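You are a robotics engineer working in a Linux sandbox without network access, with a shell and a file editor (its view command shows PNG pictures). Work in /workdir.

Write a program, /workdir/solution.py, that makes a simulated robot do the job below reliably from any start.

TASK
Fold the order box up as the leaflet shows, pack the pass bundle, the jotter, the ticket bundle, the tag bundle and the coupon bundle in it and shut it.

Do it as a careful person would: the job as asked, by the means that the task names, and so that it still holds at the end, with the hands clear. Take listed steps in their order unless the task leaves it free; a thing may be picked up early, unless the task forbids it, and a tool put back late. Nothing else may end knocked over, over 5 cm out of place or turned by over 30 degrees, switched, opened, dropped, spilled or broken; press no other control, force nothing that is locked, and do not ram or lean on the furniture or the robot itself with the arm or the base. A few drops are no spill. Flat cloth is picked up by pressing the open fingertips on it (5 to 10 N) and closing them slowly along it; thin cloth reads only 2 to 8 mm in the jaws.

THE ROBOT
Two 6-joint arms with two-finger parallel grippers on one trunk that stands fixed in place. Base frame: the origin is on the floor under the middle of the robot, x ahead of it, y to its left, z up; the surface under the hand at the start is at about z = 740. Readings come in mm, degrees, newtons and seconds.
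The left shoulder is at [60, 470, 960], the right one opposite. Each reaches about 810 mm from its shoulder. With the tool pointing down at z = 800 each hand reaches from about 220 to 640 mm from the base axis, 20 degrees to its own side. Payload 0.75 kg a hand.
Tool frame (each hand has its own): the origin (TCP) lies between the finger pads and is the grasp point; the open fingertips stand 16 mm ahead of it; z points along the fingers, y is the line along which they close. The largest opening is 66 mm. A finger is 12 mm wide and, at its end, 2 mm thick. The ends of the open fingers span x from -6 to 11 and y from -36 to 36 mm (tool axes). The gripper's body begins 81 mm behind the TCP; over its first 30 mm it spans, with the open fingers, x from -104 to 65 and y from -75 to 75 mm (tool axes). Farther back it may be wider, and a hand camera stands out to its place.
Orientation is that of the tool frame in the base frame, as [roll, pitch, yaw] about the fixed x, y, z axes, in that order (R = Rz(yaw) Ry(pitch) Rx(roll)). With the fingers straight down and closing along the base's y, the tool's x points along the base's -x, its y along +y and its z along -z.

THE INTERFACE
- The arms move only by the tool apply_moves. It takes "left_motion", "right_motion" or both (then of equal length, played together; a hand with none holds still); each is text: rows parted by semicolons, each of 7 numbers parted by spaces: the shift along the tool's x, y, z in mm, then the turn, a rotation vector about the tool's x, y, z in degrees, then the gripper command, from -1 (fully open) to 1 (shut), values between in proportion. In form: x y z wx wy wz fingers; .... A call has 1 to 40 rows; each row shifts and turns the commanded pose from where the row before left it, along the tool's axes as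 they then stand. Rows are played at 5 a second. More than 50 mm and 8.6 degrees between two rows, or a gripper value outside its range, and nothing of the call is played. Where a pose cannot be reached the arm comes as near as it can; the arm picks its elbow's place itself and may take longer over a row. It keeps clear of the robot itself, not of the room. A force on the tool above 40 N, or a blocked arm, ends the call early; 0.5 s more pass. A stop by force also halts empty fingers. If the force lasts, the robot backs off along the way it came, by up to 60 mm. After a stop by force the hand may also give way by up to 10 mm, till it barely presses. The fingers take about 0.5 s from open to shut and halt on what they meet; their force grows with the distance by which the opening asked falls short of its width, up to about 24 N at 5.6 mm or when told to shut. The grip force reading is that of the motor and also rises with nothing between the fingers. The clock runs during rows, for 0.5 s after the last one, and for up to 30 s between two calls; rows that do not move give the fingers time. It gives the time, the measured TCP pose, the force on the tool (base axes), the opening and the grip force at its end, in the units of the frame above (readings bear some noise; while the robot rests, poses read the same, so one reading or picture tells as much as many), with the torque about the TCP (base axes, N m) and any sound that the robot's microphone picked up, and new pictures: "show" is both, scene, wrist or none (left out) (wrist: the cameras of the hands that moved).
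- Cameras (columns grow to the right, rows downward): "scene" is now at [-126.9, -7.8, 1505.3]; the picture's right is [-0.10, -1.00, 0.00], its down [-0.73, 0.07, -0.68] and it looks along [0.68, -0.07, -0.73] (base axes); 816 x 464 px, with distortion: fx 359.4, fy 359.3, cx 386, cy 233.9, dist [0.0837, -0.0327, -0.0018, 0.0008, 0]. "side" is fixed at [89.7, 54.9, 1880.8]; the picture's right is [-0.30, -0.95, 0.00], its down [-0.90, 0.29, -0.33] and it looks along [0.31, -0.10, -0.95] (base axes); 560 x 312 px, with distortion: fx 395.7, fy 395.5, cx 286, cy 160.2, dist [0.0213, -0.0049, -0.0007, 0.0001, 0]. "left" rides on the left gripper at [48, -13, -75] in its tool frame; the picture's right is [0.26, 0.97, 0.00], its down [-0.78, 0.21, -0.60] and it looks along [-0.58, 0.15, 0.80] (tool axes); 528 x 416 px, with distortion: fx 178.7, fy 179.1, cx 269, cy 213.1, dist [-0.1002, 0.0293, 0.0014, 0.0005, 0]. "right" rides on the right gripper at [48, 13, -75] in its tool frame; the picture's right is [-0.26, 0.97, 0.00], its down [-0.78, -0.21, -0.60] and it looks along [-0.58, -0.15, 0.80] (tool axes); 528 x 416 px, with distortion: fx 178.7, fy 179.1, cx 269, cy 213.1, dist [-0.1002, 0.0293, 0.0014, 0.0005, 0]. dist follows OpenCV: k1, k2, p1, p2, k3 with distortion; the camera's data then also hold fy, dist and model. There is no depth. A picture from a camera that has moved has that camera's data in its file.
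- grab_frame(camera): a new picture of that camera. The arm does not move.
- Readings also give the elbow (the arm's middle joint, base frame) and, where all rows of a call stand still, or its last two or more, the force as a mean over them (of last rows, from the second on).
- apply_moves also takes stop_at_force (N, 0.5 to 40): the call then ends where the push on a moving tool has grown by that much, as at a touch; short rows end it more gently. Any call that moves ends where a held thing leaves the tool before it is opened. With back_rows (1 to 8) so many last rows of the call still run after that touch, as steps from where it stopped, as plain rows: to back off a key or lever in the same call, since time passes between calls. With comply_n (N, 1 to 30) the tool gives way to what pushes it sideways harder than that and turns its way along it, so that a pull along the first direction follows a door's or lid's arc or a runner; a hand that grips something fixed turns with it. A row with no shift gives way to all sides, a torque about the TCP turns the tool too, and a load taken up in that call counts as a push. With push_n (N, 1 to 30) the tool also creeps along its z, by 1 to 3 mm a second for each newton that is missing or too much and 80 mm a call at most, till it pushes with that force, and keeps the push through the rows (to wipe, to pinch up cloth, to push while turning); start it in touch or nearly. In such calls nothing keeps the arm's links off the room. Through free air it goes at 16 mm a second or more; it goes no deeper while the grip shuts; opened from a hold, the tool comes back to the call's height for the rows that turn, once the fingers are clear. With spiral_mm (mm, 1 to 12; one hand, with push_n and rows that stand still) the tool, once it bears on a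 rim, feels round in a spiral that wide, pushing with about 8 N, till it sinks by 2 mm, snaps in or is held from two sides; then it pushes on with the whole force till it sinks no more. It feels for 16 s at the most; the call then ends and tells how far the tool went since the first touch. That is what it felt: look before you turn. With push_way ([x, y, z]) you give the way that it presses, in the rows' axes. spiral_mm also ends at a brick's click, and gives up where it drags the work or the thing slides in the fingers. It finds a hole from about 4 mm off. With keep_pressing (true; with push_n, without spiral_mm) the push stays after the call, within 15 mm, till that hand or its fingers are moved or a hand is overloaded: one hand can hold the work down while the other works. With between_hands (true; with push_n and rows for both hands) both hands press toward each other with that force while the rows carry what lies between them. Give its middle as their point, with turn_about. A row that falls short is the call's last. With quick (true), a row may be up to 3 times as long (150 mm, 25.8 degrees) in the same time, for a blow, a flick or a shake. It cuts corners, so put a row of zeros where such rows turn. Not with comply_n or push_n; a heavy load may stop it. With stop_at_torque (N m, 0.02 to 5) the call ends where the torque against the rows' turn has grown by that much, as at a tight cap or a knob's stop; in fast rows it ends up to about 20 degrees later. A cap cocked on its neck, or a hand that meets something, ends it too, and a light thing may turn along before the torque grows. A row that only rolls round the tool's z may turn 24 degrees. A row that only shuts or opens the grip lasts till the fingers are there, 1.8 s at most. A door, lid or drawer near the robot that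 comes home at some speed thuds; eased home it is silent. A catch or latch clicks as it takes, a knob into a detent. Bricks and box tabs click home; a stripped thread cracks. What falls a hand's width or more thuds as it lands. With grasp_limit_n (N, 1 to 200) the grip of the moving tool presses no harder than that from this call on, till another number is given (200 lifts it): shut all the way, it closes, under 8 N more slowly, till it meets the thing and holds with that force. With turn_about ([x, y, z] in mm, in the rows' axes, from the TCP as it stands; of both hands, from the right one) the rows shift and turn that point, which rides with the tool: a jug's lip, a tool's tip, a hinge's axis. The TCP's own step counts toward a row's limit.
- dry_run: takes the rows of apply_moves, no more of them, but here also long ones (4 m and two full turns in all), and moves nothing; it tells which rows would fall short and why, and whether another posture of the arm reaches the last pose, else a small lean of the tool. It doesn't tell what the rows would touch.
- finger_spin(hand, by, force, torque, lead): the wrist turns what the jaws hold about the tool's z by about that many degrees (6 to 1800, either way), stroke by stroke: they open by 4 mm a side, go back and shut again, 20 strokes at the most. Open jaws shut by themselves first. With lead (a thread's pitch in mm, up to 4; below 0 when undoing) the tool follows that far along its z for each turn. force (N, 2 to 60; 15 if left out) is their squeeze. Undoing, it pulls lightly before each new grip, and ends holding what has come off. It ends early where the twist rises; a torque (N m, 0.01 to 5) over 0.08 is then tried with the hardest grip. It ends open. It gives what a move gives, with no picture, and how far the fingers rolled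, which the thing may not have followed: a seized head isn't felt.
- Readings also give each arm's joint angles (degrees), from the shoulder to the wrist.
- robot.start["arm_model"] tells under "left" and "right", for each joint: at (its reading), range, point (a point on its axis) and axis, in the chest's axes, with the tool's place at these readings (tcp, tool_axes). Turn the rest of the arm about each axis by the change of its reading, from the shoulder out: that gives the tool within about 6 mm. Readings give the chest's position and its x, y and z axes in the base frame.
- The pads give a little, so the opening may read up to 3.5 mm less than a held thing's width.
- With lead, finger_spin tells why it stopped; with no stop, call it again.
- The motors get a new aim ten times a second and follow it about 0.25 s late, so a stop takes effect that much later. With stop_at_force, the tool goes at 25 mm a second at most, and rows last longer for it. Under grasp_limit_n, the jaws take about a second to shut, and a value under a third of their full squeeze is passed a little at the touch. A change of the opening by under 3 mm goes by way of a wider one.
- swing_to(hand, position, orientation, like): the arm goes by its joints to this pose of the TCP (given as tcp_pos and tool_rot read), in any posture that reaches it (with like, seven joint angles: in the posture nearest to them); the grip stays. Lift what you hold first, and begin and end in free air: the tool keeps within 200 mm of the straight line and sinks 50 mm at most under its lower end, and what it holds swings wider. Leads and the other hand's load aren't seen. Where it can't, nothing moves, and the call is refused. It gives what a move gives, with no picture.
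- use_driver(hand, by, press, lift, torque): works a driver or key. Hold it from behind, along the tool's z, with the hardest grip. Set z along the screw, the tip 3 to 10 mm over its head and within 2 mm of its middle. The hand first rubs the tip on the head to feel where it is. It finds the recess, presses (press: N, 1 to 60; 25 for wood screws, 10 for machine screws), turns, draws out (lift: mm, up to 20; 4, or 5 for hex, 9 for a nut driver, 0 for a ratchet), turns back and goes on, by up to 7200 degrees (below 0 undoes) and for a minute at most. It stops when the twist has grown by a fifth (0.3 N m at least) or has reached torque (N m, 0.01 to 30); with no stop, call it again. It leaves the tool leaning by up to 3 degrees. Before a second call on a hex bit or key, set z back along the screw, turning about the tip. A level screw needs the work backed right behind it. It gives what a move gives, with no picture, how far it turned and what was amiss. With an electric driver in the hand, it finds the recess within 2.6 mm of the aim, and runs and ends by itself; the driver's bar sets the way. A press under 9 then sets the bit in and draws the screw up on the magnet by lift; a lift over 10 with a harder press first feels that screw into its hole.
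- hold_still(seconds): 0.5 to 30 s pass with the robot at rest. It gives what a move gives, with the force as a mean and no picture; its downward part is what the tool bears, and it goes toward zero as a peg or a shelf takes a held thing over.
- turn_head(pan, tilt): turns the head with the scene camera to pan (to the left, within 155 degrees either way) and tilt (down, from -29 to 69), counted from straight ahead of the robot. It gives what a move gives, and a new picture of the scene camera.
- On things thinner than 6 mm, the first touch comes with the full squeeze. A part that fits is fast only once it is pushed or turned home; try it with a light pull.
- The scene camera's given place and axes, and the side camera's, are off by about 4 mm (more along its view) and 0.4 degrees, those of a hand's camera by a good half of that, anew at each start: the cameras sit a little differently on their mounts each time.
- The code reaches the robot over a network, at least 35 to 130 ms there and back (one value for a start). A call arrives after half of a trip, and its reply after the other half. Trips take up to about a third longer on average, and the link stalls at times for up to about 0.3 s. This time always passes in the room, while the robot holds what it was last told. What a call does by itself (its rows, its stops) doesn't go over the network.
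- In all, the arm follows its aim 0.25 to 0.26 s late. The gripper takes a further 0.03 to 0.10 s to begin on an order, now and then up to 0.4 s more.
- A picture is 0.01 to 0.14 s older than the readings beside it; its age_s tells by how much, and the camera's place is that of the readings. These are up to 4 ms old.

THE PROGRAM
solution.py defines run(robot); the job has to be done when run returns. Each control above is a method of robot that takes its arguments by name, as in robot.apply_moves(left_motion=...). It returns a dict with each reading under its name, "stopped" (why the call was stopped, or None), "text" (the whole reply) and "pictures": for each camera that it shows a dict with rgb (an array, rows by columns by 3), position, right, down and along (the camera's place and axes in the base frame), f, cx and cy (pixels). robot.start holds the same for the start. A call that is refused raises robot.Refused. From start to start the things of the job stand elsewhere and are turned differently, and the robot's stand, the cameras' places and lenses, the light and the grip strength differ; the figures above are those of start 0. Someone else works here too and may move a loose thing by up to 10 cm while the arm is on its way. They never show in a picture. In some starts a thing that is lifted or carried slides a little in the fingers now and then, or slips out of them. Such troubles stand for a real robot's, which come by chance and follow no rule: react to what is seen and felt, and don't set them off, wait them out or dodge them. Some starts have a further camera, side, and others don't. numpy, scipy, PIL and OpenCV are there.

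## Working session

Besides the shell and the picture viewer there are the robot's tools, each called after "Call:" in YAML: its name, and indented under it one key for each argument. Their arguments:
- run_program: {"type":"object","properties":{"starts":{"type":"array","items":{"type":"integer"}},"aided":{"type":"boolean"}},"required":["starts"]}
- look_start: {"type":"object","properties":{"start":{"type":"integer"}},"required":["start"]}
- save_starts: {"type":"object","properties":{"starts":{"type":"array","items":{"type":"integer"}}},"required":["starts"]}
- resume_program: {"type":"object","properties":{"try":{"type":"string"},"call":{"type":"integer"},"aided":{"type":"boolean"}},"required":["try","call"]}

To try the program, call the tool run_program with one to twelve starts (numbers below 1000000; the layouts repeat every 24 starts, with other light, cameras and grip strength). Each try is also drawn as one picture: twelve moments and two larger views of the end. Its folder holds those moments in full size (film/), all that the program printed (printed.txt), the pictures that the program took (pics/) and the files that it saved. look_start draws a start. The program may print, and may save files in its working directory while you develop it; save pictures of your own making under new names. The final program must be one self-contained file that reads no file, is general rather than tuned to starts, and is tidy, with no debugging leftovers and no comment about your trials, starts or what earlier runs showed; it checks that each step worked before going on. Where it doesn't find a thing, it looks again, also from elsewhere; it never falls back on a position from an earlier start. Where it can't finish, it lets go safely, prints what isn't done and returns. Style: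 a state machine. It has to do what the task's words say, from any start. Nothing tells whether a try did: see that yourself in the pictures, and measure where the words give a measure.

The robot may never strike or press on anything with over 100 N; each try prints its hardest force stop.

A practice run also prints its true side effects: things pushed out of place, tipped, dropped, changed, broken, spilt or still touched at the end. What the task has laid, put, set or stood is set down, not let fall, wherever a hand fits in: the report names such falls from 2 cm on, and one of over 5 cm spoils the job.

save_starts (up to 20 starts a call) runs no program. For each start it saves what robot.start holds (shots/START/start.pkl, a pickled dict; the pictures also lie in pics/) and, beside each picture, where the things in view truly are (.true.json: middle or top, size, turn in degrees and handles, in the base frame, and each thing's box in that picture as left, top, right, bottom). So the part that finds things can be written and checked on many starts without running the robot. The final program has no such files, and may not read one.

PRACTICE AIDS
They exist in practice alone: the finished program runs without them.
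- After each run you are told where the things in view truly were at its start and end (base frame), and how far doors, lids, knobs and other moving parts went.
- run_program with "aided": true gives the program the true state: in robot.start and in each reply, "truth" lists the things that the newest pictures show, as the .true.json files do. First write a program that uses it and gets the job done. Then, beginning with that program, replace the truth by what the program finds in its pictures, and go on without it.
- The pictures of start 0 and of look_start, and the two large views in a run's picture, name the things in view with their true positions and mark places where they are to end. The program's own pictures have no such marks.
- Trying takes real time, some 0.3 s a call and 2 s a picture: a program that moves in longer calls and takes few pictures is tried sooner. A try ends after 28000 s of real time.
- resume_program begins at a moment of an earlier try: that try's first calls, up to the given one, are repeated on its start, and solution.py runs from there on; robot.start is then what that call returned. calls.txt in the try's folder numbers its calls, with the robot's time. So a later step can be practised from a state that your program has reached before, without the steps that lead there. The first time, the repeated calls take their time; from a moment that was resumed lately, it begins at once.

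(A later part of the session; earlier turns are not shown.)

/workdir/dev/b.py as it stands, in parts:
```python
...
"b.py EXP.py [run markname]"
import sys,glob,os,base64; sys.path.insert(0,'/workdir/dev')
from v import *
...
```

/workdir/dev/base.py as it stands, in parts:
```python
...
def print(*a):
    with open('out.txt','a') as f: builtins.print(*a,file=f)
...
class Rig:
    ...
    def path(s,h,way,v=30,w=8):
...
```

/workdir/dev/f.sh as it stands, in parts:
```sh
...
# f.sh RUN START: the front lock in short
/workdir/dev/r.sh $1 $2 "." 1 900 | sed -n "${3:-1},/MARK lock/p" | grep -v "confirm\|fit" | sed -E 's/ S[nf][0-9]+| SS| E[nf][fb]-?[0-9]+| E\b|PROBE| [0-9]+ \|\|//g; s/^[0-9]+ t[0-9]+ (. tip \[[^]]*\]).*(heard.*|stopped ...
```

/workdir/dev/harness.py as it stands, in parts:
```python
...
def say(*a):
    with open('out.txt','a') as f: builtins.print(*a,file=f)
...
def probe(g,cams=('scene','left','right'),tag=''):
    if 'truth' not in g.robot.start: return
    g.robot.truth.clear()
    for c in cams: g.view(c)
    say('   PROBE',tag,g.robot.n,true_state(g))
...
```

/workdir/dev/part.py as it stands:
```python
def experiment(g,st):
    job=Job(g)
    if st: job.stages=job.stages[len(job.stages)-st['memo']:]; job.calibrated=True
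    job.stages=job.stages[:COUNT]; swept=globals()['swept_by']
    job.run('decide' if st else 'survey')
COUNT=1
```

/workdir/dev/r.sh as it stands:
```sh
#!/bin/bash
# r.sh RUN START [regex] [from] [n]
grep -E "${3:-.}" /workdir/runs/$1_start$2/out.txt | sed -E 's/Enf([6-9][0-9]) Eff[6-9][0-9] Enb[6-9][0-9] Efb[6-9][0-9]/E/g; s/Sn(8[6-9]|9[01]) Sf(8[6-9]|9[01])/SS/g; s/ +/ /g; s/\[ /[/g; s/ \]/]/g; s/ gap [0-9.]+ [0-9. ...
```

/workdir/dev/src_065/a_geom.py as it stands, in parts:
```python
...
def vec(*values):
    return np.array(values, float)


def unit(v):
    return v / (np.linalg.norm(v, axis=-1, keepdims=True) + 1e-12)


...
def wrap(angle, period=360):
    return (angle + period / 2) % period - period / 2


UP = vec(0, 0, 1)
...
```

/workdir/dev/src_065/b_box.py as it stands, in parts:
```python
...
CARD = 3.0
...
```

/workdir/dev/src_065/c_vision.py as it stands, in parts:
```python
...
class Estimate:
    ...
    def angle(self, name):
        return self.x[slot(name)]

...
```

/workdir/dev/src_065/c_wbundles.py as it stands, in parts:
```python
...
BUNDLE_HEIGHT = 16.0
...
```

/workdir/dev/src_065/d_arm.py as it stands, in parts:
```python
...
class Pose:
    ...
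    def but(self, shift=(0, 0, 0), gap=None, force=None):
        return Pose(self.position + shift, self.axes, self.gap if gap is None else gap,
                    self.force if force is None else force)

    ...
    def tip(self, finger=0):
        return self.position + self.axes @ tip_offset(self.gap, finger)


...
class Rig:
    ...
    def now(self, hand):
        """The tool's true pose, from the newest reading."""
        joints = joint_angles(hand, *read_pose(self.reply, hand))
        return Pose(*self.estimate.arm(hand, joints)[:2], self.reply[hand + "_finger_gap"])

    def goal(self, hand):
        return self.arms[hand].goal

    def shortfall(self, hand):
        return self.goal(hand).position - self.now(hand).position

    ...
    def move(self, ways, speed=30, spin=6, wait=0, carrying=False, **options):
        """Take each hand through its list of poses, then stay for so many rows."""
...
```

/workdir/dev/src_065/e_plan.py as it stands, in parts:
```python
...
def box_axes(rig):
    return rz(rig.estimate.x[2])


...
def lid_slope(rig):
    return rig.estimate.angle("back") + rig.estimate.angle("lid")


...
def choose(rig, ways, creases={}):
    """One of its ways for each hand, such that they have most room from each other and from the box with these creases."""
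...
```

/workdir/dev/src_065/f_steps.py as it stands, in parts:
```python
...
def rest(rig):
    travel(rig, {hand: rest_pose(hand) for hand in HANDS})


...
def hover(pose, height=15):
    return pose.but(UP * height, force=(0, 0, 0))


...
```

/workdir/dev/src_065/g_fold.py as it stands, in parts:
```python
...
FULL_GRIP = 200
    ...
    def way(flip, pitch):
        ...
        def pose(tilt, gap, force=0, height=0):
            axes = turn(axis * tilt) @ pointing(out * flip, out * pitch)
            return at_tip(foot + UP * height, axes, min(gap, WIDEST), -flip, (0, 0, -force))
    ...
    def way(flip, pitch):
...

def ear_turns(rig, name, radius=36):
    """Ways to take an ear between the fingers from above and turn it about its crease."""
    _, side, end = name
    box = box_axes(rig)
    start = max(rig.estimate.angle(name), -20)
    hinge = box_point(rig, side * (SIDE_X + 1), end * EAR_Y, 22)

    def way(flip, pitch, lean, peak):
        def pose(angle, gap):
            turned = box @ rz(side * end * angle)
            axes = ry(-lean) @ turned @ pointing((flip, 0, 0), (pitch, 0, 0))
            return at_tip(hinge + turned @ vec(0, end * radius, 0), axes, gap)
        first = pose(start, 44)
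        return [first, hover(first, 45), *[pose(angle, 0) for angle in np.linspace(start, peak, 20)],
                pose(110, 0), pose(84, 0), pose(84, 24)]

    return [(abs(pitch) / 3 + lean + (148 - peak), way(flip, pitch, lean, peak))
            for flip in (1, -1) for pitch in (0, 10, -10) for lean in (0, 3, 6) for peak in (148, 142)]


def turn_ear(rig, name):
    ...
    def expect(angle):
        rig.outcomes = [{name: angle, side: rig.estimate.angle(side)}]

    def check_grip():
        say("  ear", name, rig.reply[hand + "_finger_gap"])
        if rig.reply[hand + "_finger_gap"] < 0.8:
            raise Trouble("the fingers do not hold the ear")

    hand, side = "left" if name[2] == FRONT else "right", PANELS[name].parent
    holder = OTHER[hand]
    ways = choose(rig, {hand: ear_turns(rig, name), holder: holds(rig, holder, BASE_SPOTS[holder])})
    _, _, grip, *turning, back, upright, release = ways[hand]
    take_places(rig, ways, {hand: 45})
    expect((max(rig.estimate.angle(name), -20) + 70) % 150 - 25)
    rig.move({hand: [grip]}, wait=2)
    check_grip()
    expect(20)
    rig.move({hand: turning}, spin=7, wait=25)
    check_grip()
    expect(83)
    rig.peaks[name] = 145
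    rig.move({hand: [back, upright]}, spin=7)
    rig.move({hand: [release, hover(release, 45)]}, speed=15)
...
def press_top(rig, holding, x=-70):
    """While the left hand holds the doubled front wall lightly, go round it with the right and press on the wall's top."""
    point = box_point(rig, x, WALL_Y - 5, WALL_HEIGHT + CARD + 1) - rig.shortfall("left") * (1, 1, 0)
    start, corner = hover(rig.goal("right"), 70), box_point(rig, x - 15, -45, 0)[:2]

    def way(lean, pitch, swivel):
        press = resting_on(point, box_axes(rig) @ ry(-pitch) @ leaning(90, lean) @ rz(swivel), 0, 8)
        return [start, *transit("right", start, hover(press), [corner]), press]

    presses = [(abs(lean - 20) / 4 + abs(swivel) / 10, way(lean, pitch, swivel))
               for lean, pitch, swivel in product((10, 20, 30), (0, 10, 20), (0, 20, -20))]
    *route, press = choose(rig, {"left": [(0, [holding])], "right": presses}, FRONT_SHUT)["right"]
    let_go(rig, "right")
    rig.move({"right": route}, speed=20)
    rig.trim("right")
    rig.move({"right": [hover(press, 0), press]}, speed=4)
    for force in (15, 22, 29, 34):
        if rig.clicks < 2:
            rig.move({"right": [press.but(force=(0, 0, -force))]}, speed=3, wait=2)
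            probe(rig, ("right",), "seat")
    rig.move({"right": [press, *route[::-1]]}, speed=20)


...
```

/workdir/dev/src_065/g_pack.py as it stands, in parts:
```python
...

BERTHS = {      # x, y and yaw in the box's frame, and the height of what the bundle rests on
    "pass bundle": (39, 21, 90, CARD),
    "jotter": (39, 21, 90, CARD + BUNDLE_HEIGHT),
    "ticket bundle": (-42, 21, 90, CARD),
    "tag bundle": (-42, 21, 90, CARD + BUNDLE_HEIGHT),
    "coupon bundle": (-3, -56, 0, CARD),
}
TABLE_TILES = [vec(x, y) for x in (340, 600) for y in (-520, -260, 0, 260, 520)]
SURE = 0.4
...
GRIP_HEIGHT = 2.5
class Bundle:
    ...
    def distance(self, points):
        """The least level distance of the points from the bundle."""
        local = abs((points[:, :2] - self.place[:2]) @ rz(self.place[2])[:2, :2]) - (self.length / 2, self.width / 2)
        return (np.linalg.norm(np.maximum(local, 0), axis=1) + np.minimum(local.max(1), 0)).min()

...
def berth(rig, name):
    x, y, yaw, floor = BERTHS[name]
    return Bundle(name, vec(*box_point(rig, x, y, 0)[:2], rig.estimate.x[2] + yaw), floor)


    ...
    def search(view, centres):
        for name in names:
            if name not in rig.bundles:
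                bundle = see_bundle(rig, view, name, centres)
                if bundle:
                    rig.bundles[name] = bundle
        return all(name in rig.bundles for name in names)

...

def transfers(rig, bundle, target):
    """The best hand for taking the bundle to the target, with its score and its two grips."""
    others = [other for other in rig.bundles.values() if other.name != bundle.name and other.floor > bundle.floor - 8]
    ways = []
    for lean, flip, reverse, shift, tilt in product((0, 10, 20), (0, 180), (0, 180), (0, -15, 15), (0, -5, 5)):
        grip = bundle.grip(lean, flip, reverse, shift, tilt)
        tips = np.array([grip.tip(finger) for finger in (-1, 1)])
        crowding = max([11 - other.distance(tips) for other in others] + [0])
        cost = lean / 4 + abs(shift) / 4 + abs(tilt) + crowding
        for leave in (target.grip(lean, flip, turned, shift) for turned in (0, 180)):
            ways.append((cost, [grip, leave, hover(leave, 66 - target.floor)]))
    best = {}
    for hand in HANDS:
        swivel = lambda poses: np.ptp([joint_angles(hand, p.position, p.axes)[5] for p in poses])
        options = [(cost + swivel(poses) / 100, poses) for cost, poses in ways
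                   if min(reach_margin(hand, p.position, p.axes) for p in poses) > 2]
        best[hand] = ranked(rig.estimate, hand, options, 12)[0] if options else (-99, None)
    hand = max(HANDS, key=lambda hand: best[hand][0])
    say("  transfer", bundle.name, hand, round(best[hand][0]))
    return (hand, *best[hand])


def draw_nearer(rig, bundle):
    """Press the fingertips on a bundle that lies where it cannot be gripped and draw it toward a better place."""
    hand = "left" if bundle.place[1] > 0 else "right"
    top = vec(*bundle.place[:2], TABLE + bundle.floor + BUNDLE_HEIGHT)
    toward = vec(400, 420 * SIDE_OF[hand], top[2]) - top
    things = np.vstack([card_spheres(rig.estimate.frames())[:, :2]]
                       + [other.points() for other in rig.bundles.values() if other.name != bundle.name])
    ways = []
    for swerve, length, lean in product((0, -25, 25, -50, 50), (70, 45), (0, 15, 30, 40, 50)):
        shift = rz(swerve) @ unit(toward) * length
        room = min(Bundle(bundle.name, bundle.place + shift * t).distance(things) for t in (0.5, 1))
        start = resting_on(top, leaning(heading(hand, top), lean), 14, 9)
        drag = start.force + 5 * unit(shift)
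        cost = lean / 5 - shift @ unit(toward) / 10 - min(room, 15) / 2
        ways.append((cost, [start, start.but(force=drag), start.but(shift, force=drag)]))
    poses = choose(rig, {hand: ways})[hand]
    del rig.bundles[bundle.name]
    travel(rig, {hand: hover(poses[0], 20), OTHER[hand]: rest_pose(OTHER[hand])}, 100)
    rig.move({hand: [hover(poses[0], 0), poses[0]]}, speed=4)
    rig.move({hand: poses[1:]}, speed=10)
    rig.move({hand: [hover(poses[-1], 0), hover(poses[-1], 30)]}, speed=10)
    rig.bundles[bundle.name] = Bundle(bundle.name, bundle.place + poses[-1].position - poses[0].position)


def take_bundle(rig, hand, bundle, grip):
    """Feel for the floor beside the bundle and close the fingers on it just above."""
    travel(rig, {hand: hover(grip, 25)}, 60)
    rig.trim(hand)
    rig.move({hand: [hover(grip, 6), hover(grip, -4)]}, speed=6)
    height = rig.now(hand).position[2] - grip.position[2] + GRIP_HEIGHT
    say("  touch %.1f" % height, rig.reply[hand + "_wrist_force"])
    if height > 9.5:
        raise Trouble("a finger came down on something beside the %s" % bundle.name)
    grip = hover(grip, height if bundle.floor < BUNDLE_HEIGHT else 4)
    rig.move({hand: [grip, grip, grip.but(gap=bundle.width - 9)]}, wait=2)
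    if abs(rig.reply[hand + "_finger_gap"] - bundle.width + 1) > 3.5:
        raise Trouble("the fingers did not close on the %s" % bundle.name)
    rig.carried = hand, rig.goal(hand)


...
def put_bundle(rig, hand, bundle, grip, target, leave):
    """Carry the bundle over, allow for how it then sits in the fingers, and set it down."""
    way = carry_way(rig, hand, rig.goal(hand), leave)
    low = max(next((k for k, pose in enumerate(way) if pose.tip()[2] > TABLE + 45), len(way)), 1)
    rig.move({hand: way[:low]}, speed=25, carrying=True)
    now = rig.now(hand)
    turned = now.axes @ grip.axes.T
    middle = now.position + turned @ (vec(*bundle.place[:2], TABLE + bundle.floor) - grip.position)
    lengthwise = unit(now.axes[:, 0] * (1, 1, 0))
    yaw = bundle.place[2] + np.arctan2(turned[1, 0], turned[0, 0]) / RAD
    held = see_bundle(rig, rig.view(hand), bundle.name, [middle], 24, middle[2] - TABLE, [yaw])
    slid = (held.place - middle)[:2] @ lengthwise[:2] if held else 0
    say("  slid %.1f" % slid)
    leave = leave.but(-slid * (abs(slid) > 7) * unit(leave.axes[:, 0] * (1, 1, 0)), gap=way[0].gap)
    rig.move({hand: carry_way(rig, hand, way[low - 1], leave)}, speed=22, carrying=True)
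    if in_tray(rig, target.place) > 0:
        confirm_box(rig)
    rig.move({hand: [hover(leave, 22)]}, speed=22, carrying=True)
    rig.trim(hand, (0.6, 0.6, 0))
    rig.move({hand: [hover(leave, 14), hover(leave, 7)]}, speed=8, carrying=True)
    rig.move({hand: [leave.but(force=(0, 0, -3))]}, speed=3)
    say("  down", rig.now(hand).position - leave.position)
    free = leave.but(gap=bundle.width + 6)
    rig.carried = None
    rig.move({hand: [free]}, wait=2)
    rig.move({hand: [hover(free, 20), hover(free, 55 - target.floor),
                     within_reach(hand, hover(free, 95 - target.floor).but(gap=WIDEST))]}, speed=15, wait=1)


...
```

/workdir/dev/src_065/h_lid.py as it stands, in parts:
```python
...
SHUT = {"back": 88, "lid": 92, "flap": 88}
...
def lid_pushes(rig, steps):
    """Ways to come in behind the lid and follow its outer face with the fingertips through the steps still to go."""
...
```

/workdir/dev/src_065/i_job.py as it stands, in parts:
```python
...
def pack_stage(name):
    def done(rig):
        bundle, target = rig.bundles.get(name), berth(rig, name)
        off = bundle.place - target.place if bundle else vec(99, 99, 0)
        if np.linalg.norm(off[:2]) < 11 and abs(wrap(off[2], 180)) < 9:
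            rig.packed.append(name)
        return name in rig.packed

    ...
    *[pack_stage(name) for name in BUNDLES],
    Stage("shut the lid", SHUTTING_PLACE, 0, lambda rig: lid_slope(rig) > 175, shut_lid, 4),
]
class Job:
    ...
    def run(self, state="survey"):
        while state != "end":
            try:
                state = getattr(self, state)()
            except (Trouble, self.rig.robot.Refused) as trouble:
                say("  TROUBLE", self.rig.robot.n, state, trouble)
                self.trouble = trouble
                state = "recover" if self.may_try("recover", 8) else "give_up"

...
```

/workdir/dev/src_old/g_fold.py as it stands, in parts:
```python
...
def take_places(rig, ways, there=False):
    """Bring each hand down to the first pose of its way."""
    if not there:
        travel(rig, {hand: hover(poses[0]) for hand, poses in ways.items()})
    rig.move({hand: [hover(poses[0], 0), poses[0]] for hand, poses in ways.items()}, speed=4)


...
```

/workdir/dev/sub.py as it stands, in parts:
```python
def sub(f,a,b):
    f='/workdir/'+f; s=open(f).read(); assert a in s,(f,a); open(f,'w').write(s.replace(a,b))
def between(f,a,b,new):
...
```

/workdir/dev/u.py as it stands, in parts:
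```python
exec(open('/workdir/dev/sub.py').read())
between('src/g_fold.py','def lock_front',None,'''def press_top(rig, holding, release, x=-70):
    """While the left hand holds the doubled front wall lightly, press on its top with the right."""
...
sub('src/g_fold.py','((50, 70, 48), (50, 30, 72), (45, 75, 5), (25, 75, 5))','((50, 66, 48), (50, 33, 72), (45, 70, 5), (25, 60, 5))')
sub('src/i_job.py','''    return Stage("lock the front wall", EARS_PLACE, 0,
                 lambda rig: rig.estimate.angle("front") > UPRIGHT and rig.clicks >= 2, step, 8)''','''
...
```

```bash
cd /workdir && echo == 41; dev/r.sh 066 41 "." 1 900 | sed -n '/MARK pack the jotter/,$p' | sed -E 's/ F(89|9[01]) T[0-9]+ I[0-9]+| SS| E\b|PROBE//g' | cut -c1-150 | head -30; for s in 35 36 37 38 39 41 42 43 44; do echo == $s;  dev/r.sh 066 $s "TROUBLE|stopped|leant" | cut -c1-170; done
```

```text
== 41
== MARK pack the jotter call 441 t 825.4 (352 3 84.3) B37 L10 P56 Wn98 Wf96 || (352 7 85) B37 L5 P55 Wn91 Wf93
 transfer ticket bundle right -11
 choose {'right': 22}
 transfer ticket bundle right 12
 see ticket bundle right [251. -615.5 -94.] 0.64 rival 0.11 [0.64] off [3.8 -3.7] 1 z0 tilt 0
 transfer ticket bundle right -9
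 transfer ticket bundle right -9
 choose {'right': 25}
 transfer ticket bundle right 12
 see ticket bundle right [251.9 -615.2 -94.] 0.65 rival 0.11 [0.65] off [3.5 -2.8] 1 z0 tilt 0
 transfer ticket bundle right -9
 transfer ticket bundle right -9
 choose {'right': 26}
 transfer ticket bundle right 12
 see ticket bundle right [251.8 -614.8 -94.] 0.63 rival 0.09 [0.63] off [3.1 -3.9] 1 z0 tilt 0
 transfer ticket bundle right -9
 transfer ticket bundle right -9
 choose {'right': 26}
 transfer ticket bundle right 12
 see ticket bundle right [251.7 -615.4 -94.] 0.65 rival 0.11 [0.65] off [4.8 -3.9] 1 z0 tilt 0
 transfer ticket bundle right -9
 transfer ticket bundle right -9
 choose {'right': 26}
 transfer ticket bundle right 12
 see ticket bundle right [251.6 -615. -94.] 0.66 rival 0.11 [0.66] off [4.4 -4.] 1 z0 tilt 0
 transfer ticket bundle right -9
 transfer ticket bundle right -9
 choose {'right': 26}
 transfer ticket bundle right 12
 see ticket bundle right [251.6 -614.7 -94.] 0.65 rival 0.11 [0.65] off [4. -4.1] 1 z0 tilt 0
== 35
== 36
474 t890 r tip [-376.9 -71.7 32.9] err [-199.6 -65.3 0.4] 25.0 F [0.5 -0.6 1.6] gap 30.9 0.1 stopped in row 8 (right hand): the held thing left the tool; the comma 
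 TROUBLE 474 work stopped in row 8 (right hand): the held thing left the tool; the commanded pose is now the measured one
== 37
 TROUBLE 536 slide the box has been moved
== 38
266 t488 l tip [31.2 74.4 32.6] err [1.3 -1.8 4.3] 2.7 F [6.8 -6.3 1.5] gap 35.2 1.9 stopped in row 10 (left hand): the held thing left the tool; the comma 
== 39
 TROUBLE 448 work the fingers did not close on the tag bundle
== 41
231 t438 l tip [30.7 74.8 31.4] err [0.7 -1.2 3.1] 3.6 F [5.4 -4.9 3.3] gap 35.0 1.3 stopped in row 10 (left hand): the held thing left the tool; the comma 
249 t463 r tip [-73.9 81.7 55.9] err [1.4 -1.6 -0.8] 0.7 F [-0.4 0.2 0.4] gap 0.0 0.0 stopped in row 3 (right hand): the force on the tool passed its limit ['heard: click
 TROUBLE 249 work stopped in row 3 (right hand): the force on the tool passed its limit at 43 N (the readings are from after the stop); the commanded pose is now the meas
410 t775 l tip [299.4 -149.8 37.2] err [120. -149.4 4.7] 12.9 F [2. 5.2 1.] gap 42.0 0.2 stopped in row 8 (left hand): the held thing left the tool; the comman 
 TROUBLE 410 work stopped in row 8 (left hand): the held thing left the tool; the commanded pose is now the measured one
== 42
267 t468 l tip [31.2 75.8 28.9] err [1.3 -0.7 0.7] 1.7 F [4.5 -5.4 1.] gap 32.4 2.1 stopped in row 10 (left hand): the held thing left the tool; the comma 
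== 43
 TROUBLE 59 clear the fingers did not close on the jotter
424 t816 r tip [-377. 38.3 33.1] err [-188.5 31.2 0.1] 26.5 F [2.7 -3.6 -2.9] gap 35.9 0.0 stopped in row 12 (right hand): the held thing left the tool; the comm 
 TROUBLE 424 work stopped in row 12 (right hand): the held thing left the tool; the commanded pose is now the measured one
== 44
403 t801 l tip [459.4 110.6 1.] err [-1.1 -0.8 2.6] 0.3 F [-0.2 1.6 4.6] gap 65.9 0.1 stopped in row 6 (left hand): the force on the tool passed its limit a 
 TROUBLE 403 work stopped in row 6 (left hand): the force on the tool passed its limit at 40 N (the readings are from after the stop); the commanded pose is now the measu
 TROUBLE 495 slide the box has been moved
```

```bash
cd /workdir && dev/r.sh 066 41 "." 1 900 | sed -n '/MARK turn in ear 4/,/MARK lock/p' | grep -v "confirm\|choose" | sed -E 's/ S[nf][0-9]+| SS| E[nf][fb]-?[0-9]+| E\b|PROBE//g' | cut -c1-170; grep "^249\|^25[01]" runs/066_start41/out.txt | cut -c100-330 ; cat dev/l.py; python3 dev/l.py 066:41 441 449 | cut -c1-150
```

```text
== MARK turn in ear 4 call 176 t 341.6 (398 4 1.6) || (398 9 2)
 pinch top [0.6 -0.7 -0.] tq 0.45
 pinched [0.5 -3.4 0.2] 64.1 4.5
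 tipped 46.1 0.1
  tipped 182 || (398 10 2)
 fit [97.6] [549] (398 4 1.5) || (399 8 2)
 pinch top [0.6 -0.8 -0.] tq 0.58
 pinched [0.8 -3.2 0.3] 59.5 9.3
 tipped 56.9 4.9
  tipped 193 || (398 10 2) T23 I23
 fit [97.6] [549] (399 4 1.5) T10 || (399 9 2) T6 I5
 fold top 131 short [1.2 2.5 1.8]
 fold top 131 short [2.5 0.5 0.4]
 fold top 131 short [2.4 0.9 -0.]
 at peak [0.8 3.4 -1.] [-5.3, 5.0, 2.2]
  peak 206 || (399 8 2) F4 T21 I117
 fit [87.5 90.2 85.7 98.9] [419, 430, 342, 621] (400 3 1.2) T9 I71 || (400 8 2) T11 I69
== MARK crease the front wall's top call 212 t 401.1 (400 3 1.2) T9 I71 || (400 8 2) T11 I69
  lifted 218 || (399 8 2) F51 T8 I41
 fit [97.2 97.2] [591, 591] (399 3 1.4) F25 T6 I60 || (399 8 2) F25 T8 I55
  risen 230 || (399 7 2) F90 T11 I69
231 t438 l tip [30.7 74.8 31.4] err [0.7 -1.2 3.1] 3.6 F [5.4 -4.9 3.3] gap 35.0 1.3 stopped in row 10 (left hand): the held thing left the tool; the comma 
  rolled 233 || (399 6 2) F90 T20 I120
 squeezed 9.4 32.6 [2.3 4.5 -4.6] 0
  eased 237 || (400 10 2) F90 T54 I120
 squeezed 8.4 15.9 [5.7 3.3 2.3] 0
  seat 244 || (397 4 2) F90 T61 I118
  seat 246 || (397 4 2) F90 T68 I112
  seat 248 || (397 4 2) F90 T76 I105
249 t463 r tip [-73.9 81.7 55.9] err [1.4 -1.6 -0.8] 0.7 F [-0.4 0.2 0.4] gap 0.0 0.0 stopped in row 3 (right hand): the force on the tool passed its limit ['heard: click
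 TROUBLE 249 work stopped in row 3 (right hand): the force on the tool passed its limit at 43 N (the readings are from after the stop); the commanded pose is now the meas
 fit [95.8 94.2 94.7 94.7 64.9] [645, 595, 591, 605, -33] (394 0 2.3) F90 T73 I98 || (395 5 3) F90 T78 I100
== MARK lock the front wall call 261 t 476.1 (394 0 2.3) F90 T84 I96 || (395 5 3) F90 T78 I100
in row 3 (right hand): the force on the tool passed its limit  ['heard: click, click']
#!/usr/bin/env python3
"l.py RUN from to : logged calls in the box frame"
import sys,glob,pickle
exec(''.join(open(f).read() for f in sorted(glob.glob('/workdir/src/[a-e]_*.py'))))
np.set_printoptions(precision=1,suppress=True,linewidth=200)
d0=sorted(glob.glob('/workdir/runs/%03d_*%s'%(int(sys.argv[1].split(':')[0]),(sys.argv[1].split(':')+[''])[1])))[0]
f=open(d0+'/log.pkl','rb'); E=Estimate(); last={}
while True:
    try: d=pickle.load(f)
    except EOFError: break
    show=int(sys.argv[2])<=d['n']<=int(sys.argv[3]); E.x=d['x']; B=rz(E.x[2]); o=vec(*E.x[:2],TABLE)
    if d['cams'] and show:
        t=d.get('truth'); th={x['name']:x for x in (t['things'] if isinstance(t,dict) else t)} if t else {}; b=th.get('order box')
        print(d['n'],list(d['cams']),b and (b['centre'],wrap(b['yaw']+180),b['tilt']),{n[10:].replace('right','near').replace('left','far'):x['now'] for n,x in th.items() if 'now' in x and abs(x['now'])>0.3 and abs(x['now']-89.5)>1})
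    for h in HANDS:
        go=d['goal'][h]
        if go and show and not d['cams'] and (h not in last or abs(last[h]['position']-go['position']).max()+abs(last[h]['gap']-go['gap'])+abs(last[h]['force']-go['force']).max()>0):
            p,R,_=E.arm(h,joint_angles(h,*read_pose(d,h)))
            print(d['n'],'t%.0f'%d['t'],h[0],'tip',(p+R@tip_offset(0,0)-o)@B,'err',(p-go['position'])@B,'z',R[:,2]@B,'F',np.array(d[h+'_wrist_force'])@B,'gap',d[h+'_finger_gap'],'/%.0f'%go['gap'],d[h+'_grip_force'],(d['stopped'] or '')[:60],' '.join(l for l in d['text'].split('\n') if 'heard' in l))
        last[h]=go
441 ['left'] ([352.0, 7.0, 741.0], 85.0, 0) {'wall top': 75.7, 'inner wall': 103.3, 'far back ear': 85.6, 'back wall': 36.8}
442 t833 l tip [422.9  66.8 263.7] err [ 0.6 -0.9 -0.3] z [-0.  0. -1.] F [ 0.4  1.  -3.2] gap 66.0 /66 0.0  
442 t833 r tip [-623.5   44.    34.6] err [ 1.9  2.1 -1.4] z [ 0. -0. -1.] F [-0.6  0.2  2.3] gap 13.7 /14 0.0  
443 t835 r tip [-624.3   44.2   14. ] err [ 1.1  2.2 -2. ] z [ 0.  0. -1.] F [-0.7 -1.7  3.6] gap 13.4 /14 0.0  
444 t838 r tip [-612.3  -30.3   15.4] err [ 3.6 -2.8 -0.6] z [-0. -0. -1.] F [1.8 3.8 1. ] gap 13.7 /14 0.1  
445 t839 r tip [-616.6  -26.5   44.9] err [-0.7  0.8 -1.1] z [-0.  0. -1.] F [-0.1 -0.4 -3.6] gap 13.7 /14 0.1  
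446 t842 r tip [-616.9  -25.9   87. ] err [-1.   1.5 -0.5] z [ 0.  0. -1.] F [-0.6 -1.   2.3] gap 66.0 /66 0.1  
447 ['right'] ([352.0, 7.0, 741.0], 85.0, 0) {}
448 t847 r tip [-624.1   40.1   34.5] err [ 1.4  1.1 -1.5] z [ 0.  0. -1.] F [-0.7  0.   2.1] gap 13.9 /14 0.0  
449 t849 r tip [-625.1   42.    14.1] err [ 0.4  3.  -1.9] z [ 0.  0. -1.] F [ 0.3 -0.6  2.2] gap 13.9 /14 0.1  
```

```bash
cd /workdir && dev/r.sh 066 37 "." 1 900 | sed -n '/MARK raise the back/,/MARK pack the coupon/p' | sed -E 's/ F(89|9[01]) T[0-9]+ I[0-9]+| SS| E\b|PROBE| W[nf][0-9]+| P5[0-9]//g' | cut -c1-130 | grep -v transfer
```

```text
== MARK raise the back wall call 441 t 806.6 (409 29 0.4) B37 L9 || (409 29 0) B90 L6 Sn89
 choose {'left': 20}
 confirm 0.98 [0.2 0.2 0.1]
 drag grip 8.4 33.2
  gripped 447 || (409 28 1)
  dragged 449 || (356 -1 84)
 fit [83.8] [428] (357 -1 83.9) B37 L9 || (356 0 84)
 see pass bundle left [282. 385. 16.] 0.82 rival 0.18 [0.82, 0.42] off [1.3 -2.5] -1 z0 tilt 0
 touch 0.3 [-1.2, 1.8, 18.7]
 see pass bundle left [369.2 177.3 2.2] 0.37 rival 0.07 [0.37, 0.13] off [2.1 -2.8] -1 z29 tilt 0
 slid 0.0
 confirm 0.90 [0.6 0.9 0.1]
 down [1.1 1.1 1.3]
 see pass bundle left [340.4 42.9 -6.1] 0.89 rival 0.75 [0.14, 0.89] off [3.4 0.2] -1 z3 tilt 0
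== MARK pack the pass bundle call 469 t 859.7 (357 -1 83.9) B37 L9 || (356 1 84) B37
 see jotter left [461. 429. -140.] 0.70 rival 0.17 [0.7, 0.15] off [0.6 6.4] -4 z0 tilt 0
 touch 0.3 [-4.4, 0.5, 10.1]
 see jotter left [377.6 175. -167.9] 0.25 rival 0.08 [0.25, 0.24] off [0.1 3.1] -1 z31 tilt 0
 slid 0.0
 confirm 0.89 [0.6 0.1 0.2]
 down [-1.5 2.4 -1.5]
 see jotter left [339.4 41.9 -184.1] 0.82 rival 0.48 [0.03, 0.82] off [-1.4 1.] -1 z19 tilt 0
== MARK pack the jotter call 484 t 889.6 (357 -1 83.9) B37 L9 || (356 1 84) B37
 see ticket bundle right [468. -430. 6.] 0.75 rival 0.11 [0.75, 0.07] off [-0.1 -1.] 0 z0 tilt 0
 touch -1.2 [-2.7, -1.0, 4.2]
 see ticket bundle right [333.7 -183.8 -3.6] 0.54 rival 0.05 [0.54, 0.01] off [3.7 -2.6] -2 z33 tilt 0
 slid -2.1
 confirm 0.94 [0.4 0.3 0.3]
 down [-1.9 -1.8 -2.7]
 see ticket bundle right [329.8 -42.6 -6.1] 0.85 rival 0.24 [0.02, 0.85] off [2. -2.4] -0 z3 tilt 0
== MARK pack the ticket bundle call 499 t 918.0 (357 -1 83.9) B37 L9 || (356 1 84) B37 L5
 see tag bundle right [335. -487. -34.] 0.81 rival 0.24 [0.81, 0.07] off [0. 0.] 1 z0 tilt 0
 touch -1.2 [-2.4, 0.3, 10.2]
 see tag bundle right [336.3 -180.4 -14.7] 0.68 rival 0.24 [0.68, 0.06] off [-1.1 1.4] 0 z33 tilt 0
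 slid -1.7
 confirm 0.94 [0.4 0.1 0.4]
 down [-1. -0.2 -2.]
 see tag bundle right [328.8 -40.6 -6.1] 0.66 rival 0.08 [0.01, 0.66] off [-1.2 -0.7] -0 z19 tilt 0
== MARK pack the tag bundle call 514 t 945.7 (357 -1 83.9) B37 L9 || (356 1 84) B37 L5
 choose {'right': 26}
 see coupon bundle right [588.5 -329.6 104.] 0.77 rival 0.30 [0.77, 0.07] off [-1.7 -0.1] 0 z0 tilt 0
 touch -0.9 [-7.4, -1.7, 4.0]
 see coupon bundle right [340.3 -173.6 103.1] 0.31 rival 0.24 [0.31, 0.11] off [-4.4 4.] 10 z29 tilt 2
 slid 0.0
 confirm 0.93 [0.1 0. 0.3]
 down [-2. 2.4 0.5]
 see coupon bundle right [413.5 -4. 83.9] 0.78 rival 0.23 [0.14, 0.78] off [0.1 -2.5] -3 z3 tilt 0
== MARK pack the coupon bundle call 533 t 982.0 (357 -1 83.9) B37 L9 || (361 -2 85) B33 L5
```

```bash
cd /workdir && python3 - <<'EOF'
import glob,re
for d in sorted(glob.glob('runs/0[56]*')):
    try: L=open(d+'/out.txt').read().split('\n')
    except: continue
    if int(d[5:8])<55: continue
    out=[]
    for i,l in enumerate(L):
        if l.startswith('  pinch top') and 'pinched' in L[i+1]:
            v=lambda s:[float(x) for x in re.search(r'\[(.*?)\]',s)[1].split()]
            a,b=v(l),v(L[i+1]); g=L[i+1].split(']')[1].split()
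            t=L[i+2].split()[1:] if 'tipped' in L[i+2] else ['-']
            s=' '.join(re.findall(r'\b[TI]\d+',L[i+3])) if 'PROBE' in L[i+3] else ''
            out.append('tq%s dy%+.1f g%s/%s>%s %s'%(l.split('tq')[1] if 'tq' in l else '?',b[1]-a[1],g[0],g[1],t[0],s))
        if 'MARK crease the front' in l and '||' in l: out.append('=> '+' '.join(re.findall(r'\b[TI]\d+',l.split('||')[1])))
    if out: print(d[5:],' | '.join(out))
EOF
```

```text
058_start28 tq? dy+0.0 g60.0/5.6>56.4 T30 I15 | tq? dy+0.0 g59.3/5.5>55.9 T37 I14 | => T73
058_start30 tq? dy-0.3 g60.1/6.3>56.5 T29 I15 | tq? dy+0.6 g58.0/8.7>55.4 T36 I14 | => T73
058_start32 tq? dy-0.7 g60.8/4.9>58.0 T30 I15 | tq? dy-3.0 g64.4/5.7>57.6 T38 I14 | => T73
058_start33 tq? dy-0.2 g60.0/7.4>56.5 T24 I21 | => T64 I13
061_start24 tq -0.54 dy-6.6 g56.7/5.1>52.0 T17 I25 | tq -0.31 dy-6.7 g57.7/6.2>51.7 T18 I32 | => T7 I73
061_start26 tq 0.73 dy-2.2 g59.8/9.6>56.7 T27 I17 | => T68 I5
061_start29 tq 0.35 dy-2.6 g63.2/6.3>59.5 T31 I15 | tq 0.02 dy-1.1 g61.2/6.5>57.5 T39 I14 | => T73
061_start30 tq -0.08 dy-1.1 g60.5/9.4>57.6 T26 I19 | => T67 I7
061_start31 tq -0.34 dy-5.1 g59.5/4.9>49.2  | tq 0.04 dy+1.0 g58.5/6.9>56.2 T28 I15 | => T70 I3
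061_start32 tq 0.78 dy-2.6 g64.4/5.6>58.3 T30 I15 | tq 0.50 dy-0.6 g61.2/0.3>57.2 T38 I16 | => T72 I4
061_start34 tq -0.18 dy-1.4 g62.8/5.9>59.3 T30 I16 | => T70 I4
066_start35 tq -0.08 dy-0.3 g58.4/7.5>56.0 T28 I15 | tq 0.11 dy-0.4 g58.8/7.9>54.9 T35 I14 | => T70
066_start36 tq 0.12 dy-1.4 g61.2/9.3>58.2 T30 I15 | tq 0.63 dy-2.8 g61.5/9.8>57.0 T40 I14 | => T72
066_start37 tq 0.66 dy-3.1 g61.3/7.9>57.5 T22 I24 | => T57 I20
066_start38 tq -0.14 dy-0.6 g60.8/8.3>56.4 T28 I16 | tq -0.09 dy+0.0 g59.6/5.5>54.4 T35 I17 | => T68 I5
066_start39 tq -0.56 dy-1.6 g62.6/6.3>58.3 T31 I15 | tq -0.54 dy-0.7 g61.2/5.9>57.2 T39 I14 | => T73
066_start41 tq 0.45 dy-2.7 g64.1/4.5>46.1  | tq 0.58 dy-2.4 g59.5/9.3>56.9 T23 I23 | => T11 I69
066_start42 tq 0.43 dy-1.2 g60.5/8.9>57.6 T28 I17 | => T70 I5
066_start43 tq -0.67 dy-0.9 g60.7/7.5>57.2 T28 I17 | => T70 I5
066_start44 tq 0.54 dy-3.3 g61.8/4.9>57.7 T29 I16 | => T71 I4
```

```bash
cd /workdir && cat > /tmp/p.py <<'EOF'
import sys; sys.path.insert(0,'/workdir/dev')
from sub import *
# ears
sub('src/g_fold.py','''    start = max(rig.estimate.angle(name), -20)
    hinge''','''    start = ear_start(rig, name)
    hinge''')
sub('src/g_fold.py','''def ear_turns(''','''def ear_start(rig, name):
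    """Where to grip an ear: folding the side wall leaves it splayed by up to 35 degrees."""
    return rig.estimate.angle(name) if rig.estimate.angle(name) > 10 else -17


def ear_turns(''')
sub('src/g_fold.py','return [first, hover(first, 45), *','return [hover(first, 42), first, *')
sub('src/g_fold.py','''    _, _, grip, *turning, back, upright, release = ways[hand]
    take_places(rig, ways, {hand: 45})
    expect((max(rig.estimate.angle(name), -20) + 70) % 150 - 25)
    rig.move({hand: [grip]}, wait=2)''','''    _, astride, grip, *turning, back, upright, release = ways[hand]
    take_places(rig, ways, {hand: 3})
    expect((ear_start(rig, name) + 70) % 150 - 25)
    rig.move({hand: [astride, grip]}, speed=5, wait=2)''')
# press
sub('src/g_fold.py','''    for force in (15, 22, 29, 34):
        if rig.clicks < 2:
            rig.move({"right": [press.but(force=(0, 0, -force))]}, speed=3, wait=2)
            probe(rig, ("right",), "seat")
''','''    for force in (15, 22, 27, 31, 34):
        rig.move({"right": [press.but(force=(0, 0, -force))]}, speed=2, wait=2)
        probe(rig, ("right",), "seat")
        if rig.clicks >= 2:
            rig.move({"right": [rig.goal("right")]}, wait=25)
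            break
''')
# packing
between('src/g_pack.py','BERTHS = {','TABLE_TILES','''BERTHS = {      # x, y and yaw in the box's frame, the height of what the bundle rests on, and the play along x
    "pass bundle": (39, 18, 90, CARD, 11),
    "jotter": (39, 18, 90, CARD + BUNDLE_HEIGHT, 11),
    "ticket bundle": (-42, 18, 90, CARD, 11),
    "tag bundle": (-42, 18, 90, CARD + BUNDLE_HEIGHT, 11),
    "coupon bundle": (-3, -61, 0, CARD, 35),
}
''')
sub('src/g_pack.py','x, y, yaw, floor = BERTHS[name]','x, y, yaw, floor, _ = BERTHS[name]')
between('src/g_pack.py','def transfers','    best = {}','''def crowding(rig, bundle, grip):
    """By how much the fingers, astride the bundle, would come too near to the other bundles."""
    tips = np.array([grip.tip(finger) - grip.axes[:, 2] * back for finger in (-1, 1) for back in (0, 14)])
    return max([11 - other.distance(tips) for other in rig.bundles.values()
                if other.name != bundle.name and other.floor > bundle.floor - 8] + [0])


def transfers(rig, bundle, target):
    """The best hand for taking the bundle to the target, with its score and its two grips."""
    ways = []
    for lean, flip, reverse, shift, tilt in product((0, 10, 20), (0, 180), (0, 180), (0, -15, 15), (0, -5, 5)):
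        grip = bundle.grip(lean, flip, reverse, shift, tilt)
        cost = lean / 4 + abs(shift) / 4 + abs(tilt) + crowding(rig, bundle, grip)
        for leave in (target.grip(lean, flip, turned, shift) for turned in (0, 180)):
            ways.append((cost + crowding(rig, target, leave), [grip, leave, hover(leave, 66 - target.floor)]))
''')
sub('src/g_pack.py','''    leave = leave.but(-slid * (abs(slid) > 7) * unit(leave.axes[:, 0] * (1, 1, 0)), gap=way[0].gap)
''','''    shifted = leave.but(-slid * unit(leave.axes[:, 0] * (1, 1, 0)))
    if abs(slid) > 7 and crowding(rig, target, shifted) < crowding(rig, target, leave) + 1:
        leave = shifted
    leave = leave.but(gap=way[0].gap)
''')
sub('src/g_pack.py','''    rig.move({hand: [hover(poses[0], 0), poses[0]]}, speed=4)
    rig.move({hand: poses[1:]}, speed=10)
''','''    height = feel_down(rig, hand, poses[0])
    rig.move({hand: [pose.but(UP * height) for pose in poses]}, speed=10)
''')
sub('src/g_pack.py','''def draw_nearer(''','''def feel_down(rig, hand, pose, depth=4):
    """Lower the hand to a little under the pose; gives how far above the pose it comes to rest."""
    rig.move({hand: [hover(pose, 6)]}, speed=6)
    rig.move({hand: [hover(pose, -depth)]}, speed=3)
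    return rig.now(hand).position[2] - pose.position[2]


def draw_nearer(''')
sub('src/g_pack.py','''    rig.move({hand: [hover(grip, 6), hover(grip, -4)]}, speed=6)
    height = rig.now(hand).position[2] - grip.position[2] + GRIP_HEIGHT
''','''    height = feel_down(rig, hand, grip) + GRIP_HEIGHT
''')
sub('src/i_job.py','''        off = bundle.place - target.place if bundle else vec(99, 99, 0)
        if np.linalg.norm(off[:2]) < 11 and abs(wrap(off[2], 180)) < 9:
''','''        x, y, yaw = (bundle.place - target.place) @ box_axes(rig) if bundle else (99, 99, 0)
        if abs(x) < BERTHS[name][4] and abs(y) < 10 and abs(wrap(yaw, 180)) < 9:
''')
# lid
open('/workdir/src/h_lid.py','a').write('''

def press_lid(rig):
    """Push a lid home whose flap is already in behind the front wall."""
    poses = choose(rig, {"right": lid_pushes(rig, [(90, 91, 110, 8, 2)])}, SHUT)["right"]
    take_places(rig, {"right": poses}, {"right": 0})
    rig.outcomes = [SHUT, {name: rig.estimate.angle(name) for name in SHUT}]
    rig.move({"right": poses[1:]}, speed=4, wait=2)
    rig.move({"right": [hover(poses[-1], 0), hover(poses[-1], 90)]}, speed=8)


''')
sub('src/i_job.py','lambda rig: lid_slope(rig) > 175, shut_lid, 4),','''lambda rig: lid_slope(rig) > 177,
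          lambda rig: (press_lid if lid_slope(rig) > 168 else shut_lid)(rig), 5),''')
sub('src/i_job.py','''            except (Trouble, self.rig.robot.Refused) as trouble:
                say("  TROUBLE", self.rig.robot.n, state, trouble)
''','''            except Exception as trouble:
                say("  TROUBLE", self.rig.robot.n, state, trouble if isinstance(trouble, Trouble) else traceback.format_exc()[-700:])
''')
sub('src/i_job.py','''            except (Trouble, self.rig.robot.Refused) as trouble:
                print("The hands''','''            except Exception as trouble:
                print("The hands''')
EOF
python3 /tmp/p.py; grep -h MARK runs/066_start41/out.txt runs/066_start37/out.txt runs/066_start40/out.txt | cut -c1-60 | grep "jotter\|tag\|far side"; python3 dev/b.py full.py 066:41 441
```

```text
== MARK raise the far side wall call 114 t 201.2 (402 34 4.0
== MARK pack the jotter call 441 t 825.4 (352 3 84.3) F90 T8
== MARK raise the far side wall call 182 t 296.3 (400 36 4.8
== MARK pack the jotter call 484 t 889.6 (357 -1 83.9) F90 T
== MARK pack the tag bundle call 514 t 945.7 (357 -1 83.9) F
== MARK raise the far side wall call 150 t 247.6 (403 37 0.1
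resume 066_start41 441
```

Call:
resume_program:
  try: "066_start41"
  call: 441
  aided: true

```text
start 41: the program ran to its end; ended at 991 s after 87 calls; force stops 1, the hardest at 43 N; side effects: none; picture: runs/067_start41/film.png
truly, at the start (base frame, mm): order box middle [353.0, -62.0, 741.0], turned -167.0 degrees; pass bundle middle [361.0, 237.0, 748.0], turned -36.0 degrees; order box inside top [354.0, -64.0, 743.0], turned -167.0 degrees; jotter middle [580.0, 319.0, 748.0], turned 22.0 degrees; ticket bundle middle [255.0, -612.0, 748.0], turned -95.0 degrees; tag bundle middle [329.0, -493.0, 748.0], turned -162.0 degrees; coupon bundle middle [516.0, -464.0, 748.0], turned 170.0 degrees; order box front wall middle [328.0, 52.0, 741.0], turned to -0.0 degrees (shut 90.0, open 0.0); order box wall top middle [322.0, 80.0, 741.0], turned to -0.0 degrees (shut 90.0, open 0.0); order box inner wall middle [316.0, 108.0, 741.0], turned to -0.0 degrees (shut 90.0, open 0.0); order box left front ear middle [447.0, 79.0, 741.0], turned to -0.0 degrees (shut 90.0, open 0.0); order box right front ear middle [209.0, 26.0, 741.0], turned to -0.0 degrees (shut 90.0, open 0.0); order box left side middle [473.0, -36.0, 741.0], turned to 0.0 degrees (shut 90.0, open 0.0); order box lid middle [403.0, -286.0, 741.0], turned to 0.0 degrees (shut 90.0, open 0.0); order box right lid wing middle [295.0, -314.0, 741.0], turned to 0.0 degrees (shut 90.0, open 0.0); order box right side middle [234.0, -89.0, 741.0], turned to 0.0 degrees (shut 90.0, open 0.0)
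truly, at the end (base frame, mm): order box middle [412.0, 16.0, 741.0], turned -173.0 degrees; pass bundle middle [450.0, 32.0, 751.0], turned -84.0 degrees; order box inside top [412.0, 14.0, 743.0], turned -173.0 degrees; jotter middle [451.0, 33.0, 767.0], turned -83.0 degrees; ticket bundle middle [368.0, 21.0, 751.0], turned -83.0 degrees; coupon bundle middle [412.0, -45.0, 751.0], turned 6.0 degrees; small scale tare button middle [414.0, 765.0, 889.0], slid to -0.0 (shut 0.0, open 2.0); order box wall top middle [401.0, 105.0, 794.0], turned to 62.7 degrees (shut 90.0, open 0.0); order box front wall middle [401.0, 107.0, 767.0], turned to 89.0 degrees (shut 90.0, open 0.0); order box right front ear middle [334.0, 96.0, 767.0], turned to 89.5 degrees (shut 90.0, open 0.0); order box right back ear middle [355.0, -80.0, 767.0], turned to 89.5 degrees (shut 90.0, open 0.0); order box inner wall middle [402.0, 96.0, 771.0], turned to 104.7 degrees (shut 90.0, open 0.0); order box lid flap middle [403.0, 92.0, 772.0], turned to 100.1 degrees (shut 90.0, open 0.0); order box left front ear middle [468.0, 112.0, 767.0], turned to 89.5 degrees (shut 90.0, open 0.0); order box back wall middle [423.0, -76.0, 767.0], turned to 88.4 degrees (shut 90.0, open 0.0); small scale middle [500.0, 820.0, 879.0], turned -90.0 degrees
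truly, parts that move: order box front wall turns from 90 (shut) to 0 (open) degrees: -0 at the start, -0.2 to 90.6 on the way, 89 at the end; order box wall top turns from 90 (shut) to 0 (open) degrees: -0 at the start, -0 to 80.2 on the way, 62.7 at the end; order box inner wall turns from 90 (shut) to 0 (open) degrees: -0 at the start, -0 to 124.5 on the way, 104.7 at the end; order box left front ear turns from 90 (shut) to 0 (open) degrees: -0 at the start, -70.7 to 142.8 on the way, 89.5 at the end; order box right front ear turns from 90 (shut) to 0 (open) degrees: -0 at the start, -55.1 to 146.7 on the way, 89.5 at the end; order box left side turns from 90 (shut) to 0 (open) degrees: 0 at the start, 0 to 158.7 on the way, 88.8 at the end; order box lid turns from 90 (shut) to 0 (open) degrees: 0 at the start, -1.3 to 91.5 on the way, 91.5 at the end; order box right lid wing turns from 90 (shut) to 0 (open) degrees: 0 at the start, 0 to 161.1 on the way, 90.7 at the end
```

```bash
cd /workdir && dev/r.sh 067 41 "." 1 900 | sed -E 's/ F(89|9[01])| SS| E\b|PROBE| W[nf][0-9]+| E[nf][fb][0-9]+//g' | cut -c1-150 | grep -v "transfer\|confirm"; grep -h "MARK" runs/066_start41/out.txt | sed -n '8,15p' | sed -E 's/.*\|\|//' | grep -o " T[0-9]* I[0-9]*" | tr '\n' ' '
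```

```text
 choose {'right': 22}
 see ticket bundle right [326. -611.5 -94.] 0.77 rival 0.18 [0.77] off [4.8 -3.7] 0 z0 tilt 0
 touch -2.3 [-0.9, -0.5, 7.7]
 see ticket bundle right [330.7 -178.1 -29.] 0.58 rival 0.09 [0.58, 0.0] off [4. -5.9] -1 z32 tilt 0
 slid -4.9
 down [-1.3 -1.3 -2.3]
 see ticket bundle right [332.1 -37.9 -5.7] 0.89 rival 0.28 [0.05, 0.89] off [0.6 -4.9] 0 z3 tilt 0
== MARK pack the ticket bundle call 462 t 866.0 (352 3 84.3) T84 I96 B37 L10 P56 || (352 8 85) T76 I103 B37
 see tag bundle right [326. -498. -164.] 0.75 rival 0.24 [0.75, 0.1] off [4.4 3.8] -2 z0 tilt 0
 touch -1.8 [-4.1, 0.0, 10.3]
 see tag bundle right [334.3 -180.5 -178.7] 0.62 rival 0.21 [0.62, 0.01] off [-2. 5.6] -2 z32 tilt 1
 slid -4.0
 down [0. -0.9 -2.]
 see tag bundle right [333.1 -37.9 -185.7] 0.66 rival 0.10 [0.02, 0.66] off [-2.4 4.8] -2 z19 tilt 0
== MARK pack the tag bundle call 478 t 891.9 (352 3 84.3) T84 I96 B37 L10 P56 || (352 8 85) T76 I103 B37
 see coupon bundle right [513. -471. 170.] 0.74 rival 0.27 [0.74, 0.12] off [1.7 7.4] 0 z0 tilt 0
 touch -2.1 [-4.6, -0.1, 6.8]
 see coupon bundle right [343.4 -175.1 111.2] 0.68 rival 0.28 [0.68, 0.02] off [-5.9 4.2] -2 z32 tilt 1
 slid -4.1
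 down [-0.2 -1.7 -2.3]
 see coupon bundle right [412.6 -11. 84.3] 0.84 rival 0.26 [0.1, 0.84] off [-6.9 -1.3] 0 z3 tilt 0
== MARK pack the coupon bundle call 494 t 918.2 (352 3 84.3) T84 I96 B37 L10 P56 || (352 9 85) T76 I103 B37 L5
 choose {'left': 20}
 drag grip 8.4 32.8
  gripped 500 || (350 9 85) T75 I105
  dragged 502 || (410 15 7) T74 I106
 fit [78.8] [283] (410 12 6.0) T84 I96 B36 L10 P56 || (410 16 7) F87 T56 I91 B36 L5 P55
 choose {'right': 20}
  lid over 514 || (411 15 7) F87 T55 I91 B90 L71 P55
  tucked 517 || (411 15 7) F87 T55 I91 B89 L73 P102
  entered 519 || (411 15 7) F86 T55 I90 B90 L78 P104
 home [3. -7.8 1.3] [-0.8, -1.6, 4.1]
  home 522 || (412 16 7) T62 I105 B90 L90 P102
 fit [97.2 97.2 70.7 89.6 71.8] [872, 871, 101, 582, 138] (413 11 6.3) T84 I96 B87 L91 P87 || (412 16 7) T63 I105 B88 L92 P100
== MARK shut the lid call 527 t 986.1 (413 11 6.3) T84 I96 B87 L91 P87 || (412 16 7) T63 I105 B88 L92 P100
 T11 I69  T78 I100  T78 I101  T78 I101  T78 I101  T78 I101  T76 I103  T76 I103 
```

```bash
cd /workdir && cat > /tmp/p.py <<'EOF'
import sys; sys.path.insert(0,'/workdir/dev')
from sub import *
sub('src/g_fold.py','''            rig.move({"right": [rig.goal("right")]}, wait=25)
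            break
''','''            rig.move({"left": [holding.but(gap=24, force=(0, 0, 0))]}, wait=2, grasp_limit_n=FULL_GRIP)
            probe(rig, ("right",), "freed")
            for k in range(4):
                rig.move({"right": [rig.goal("right")]}, wait=35)
                say(rig.reply["right_wrist_force"], rig.shortfall("right"))
                probe(rig, ("right",), "held")
            break
''')
sub('src/g_fold.py','(15, 22, 27, 31, 34)','(15, 22, 27, 30)')
EOF
python3 /tmp/p.py; python3 dev/b.py part.py 066:41 212
```

```text
resume 066_start41 212
```

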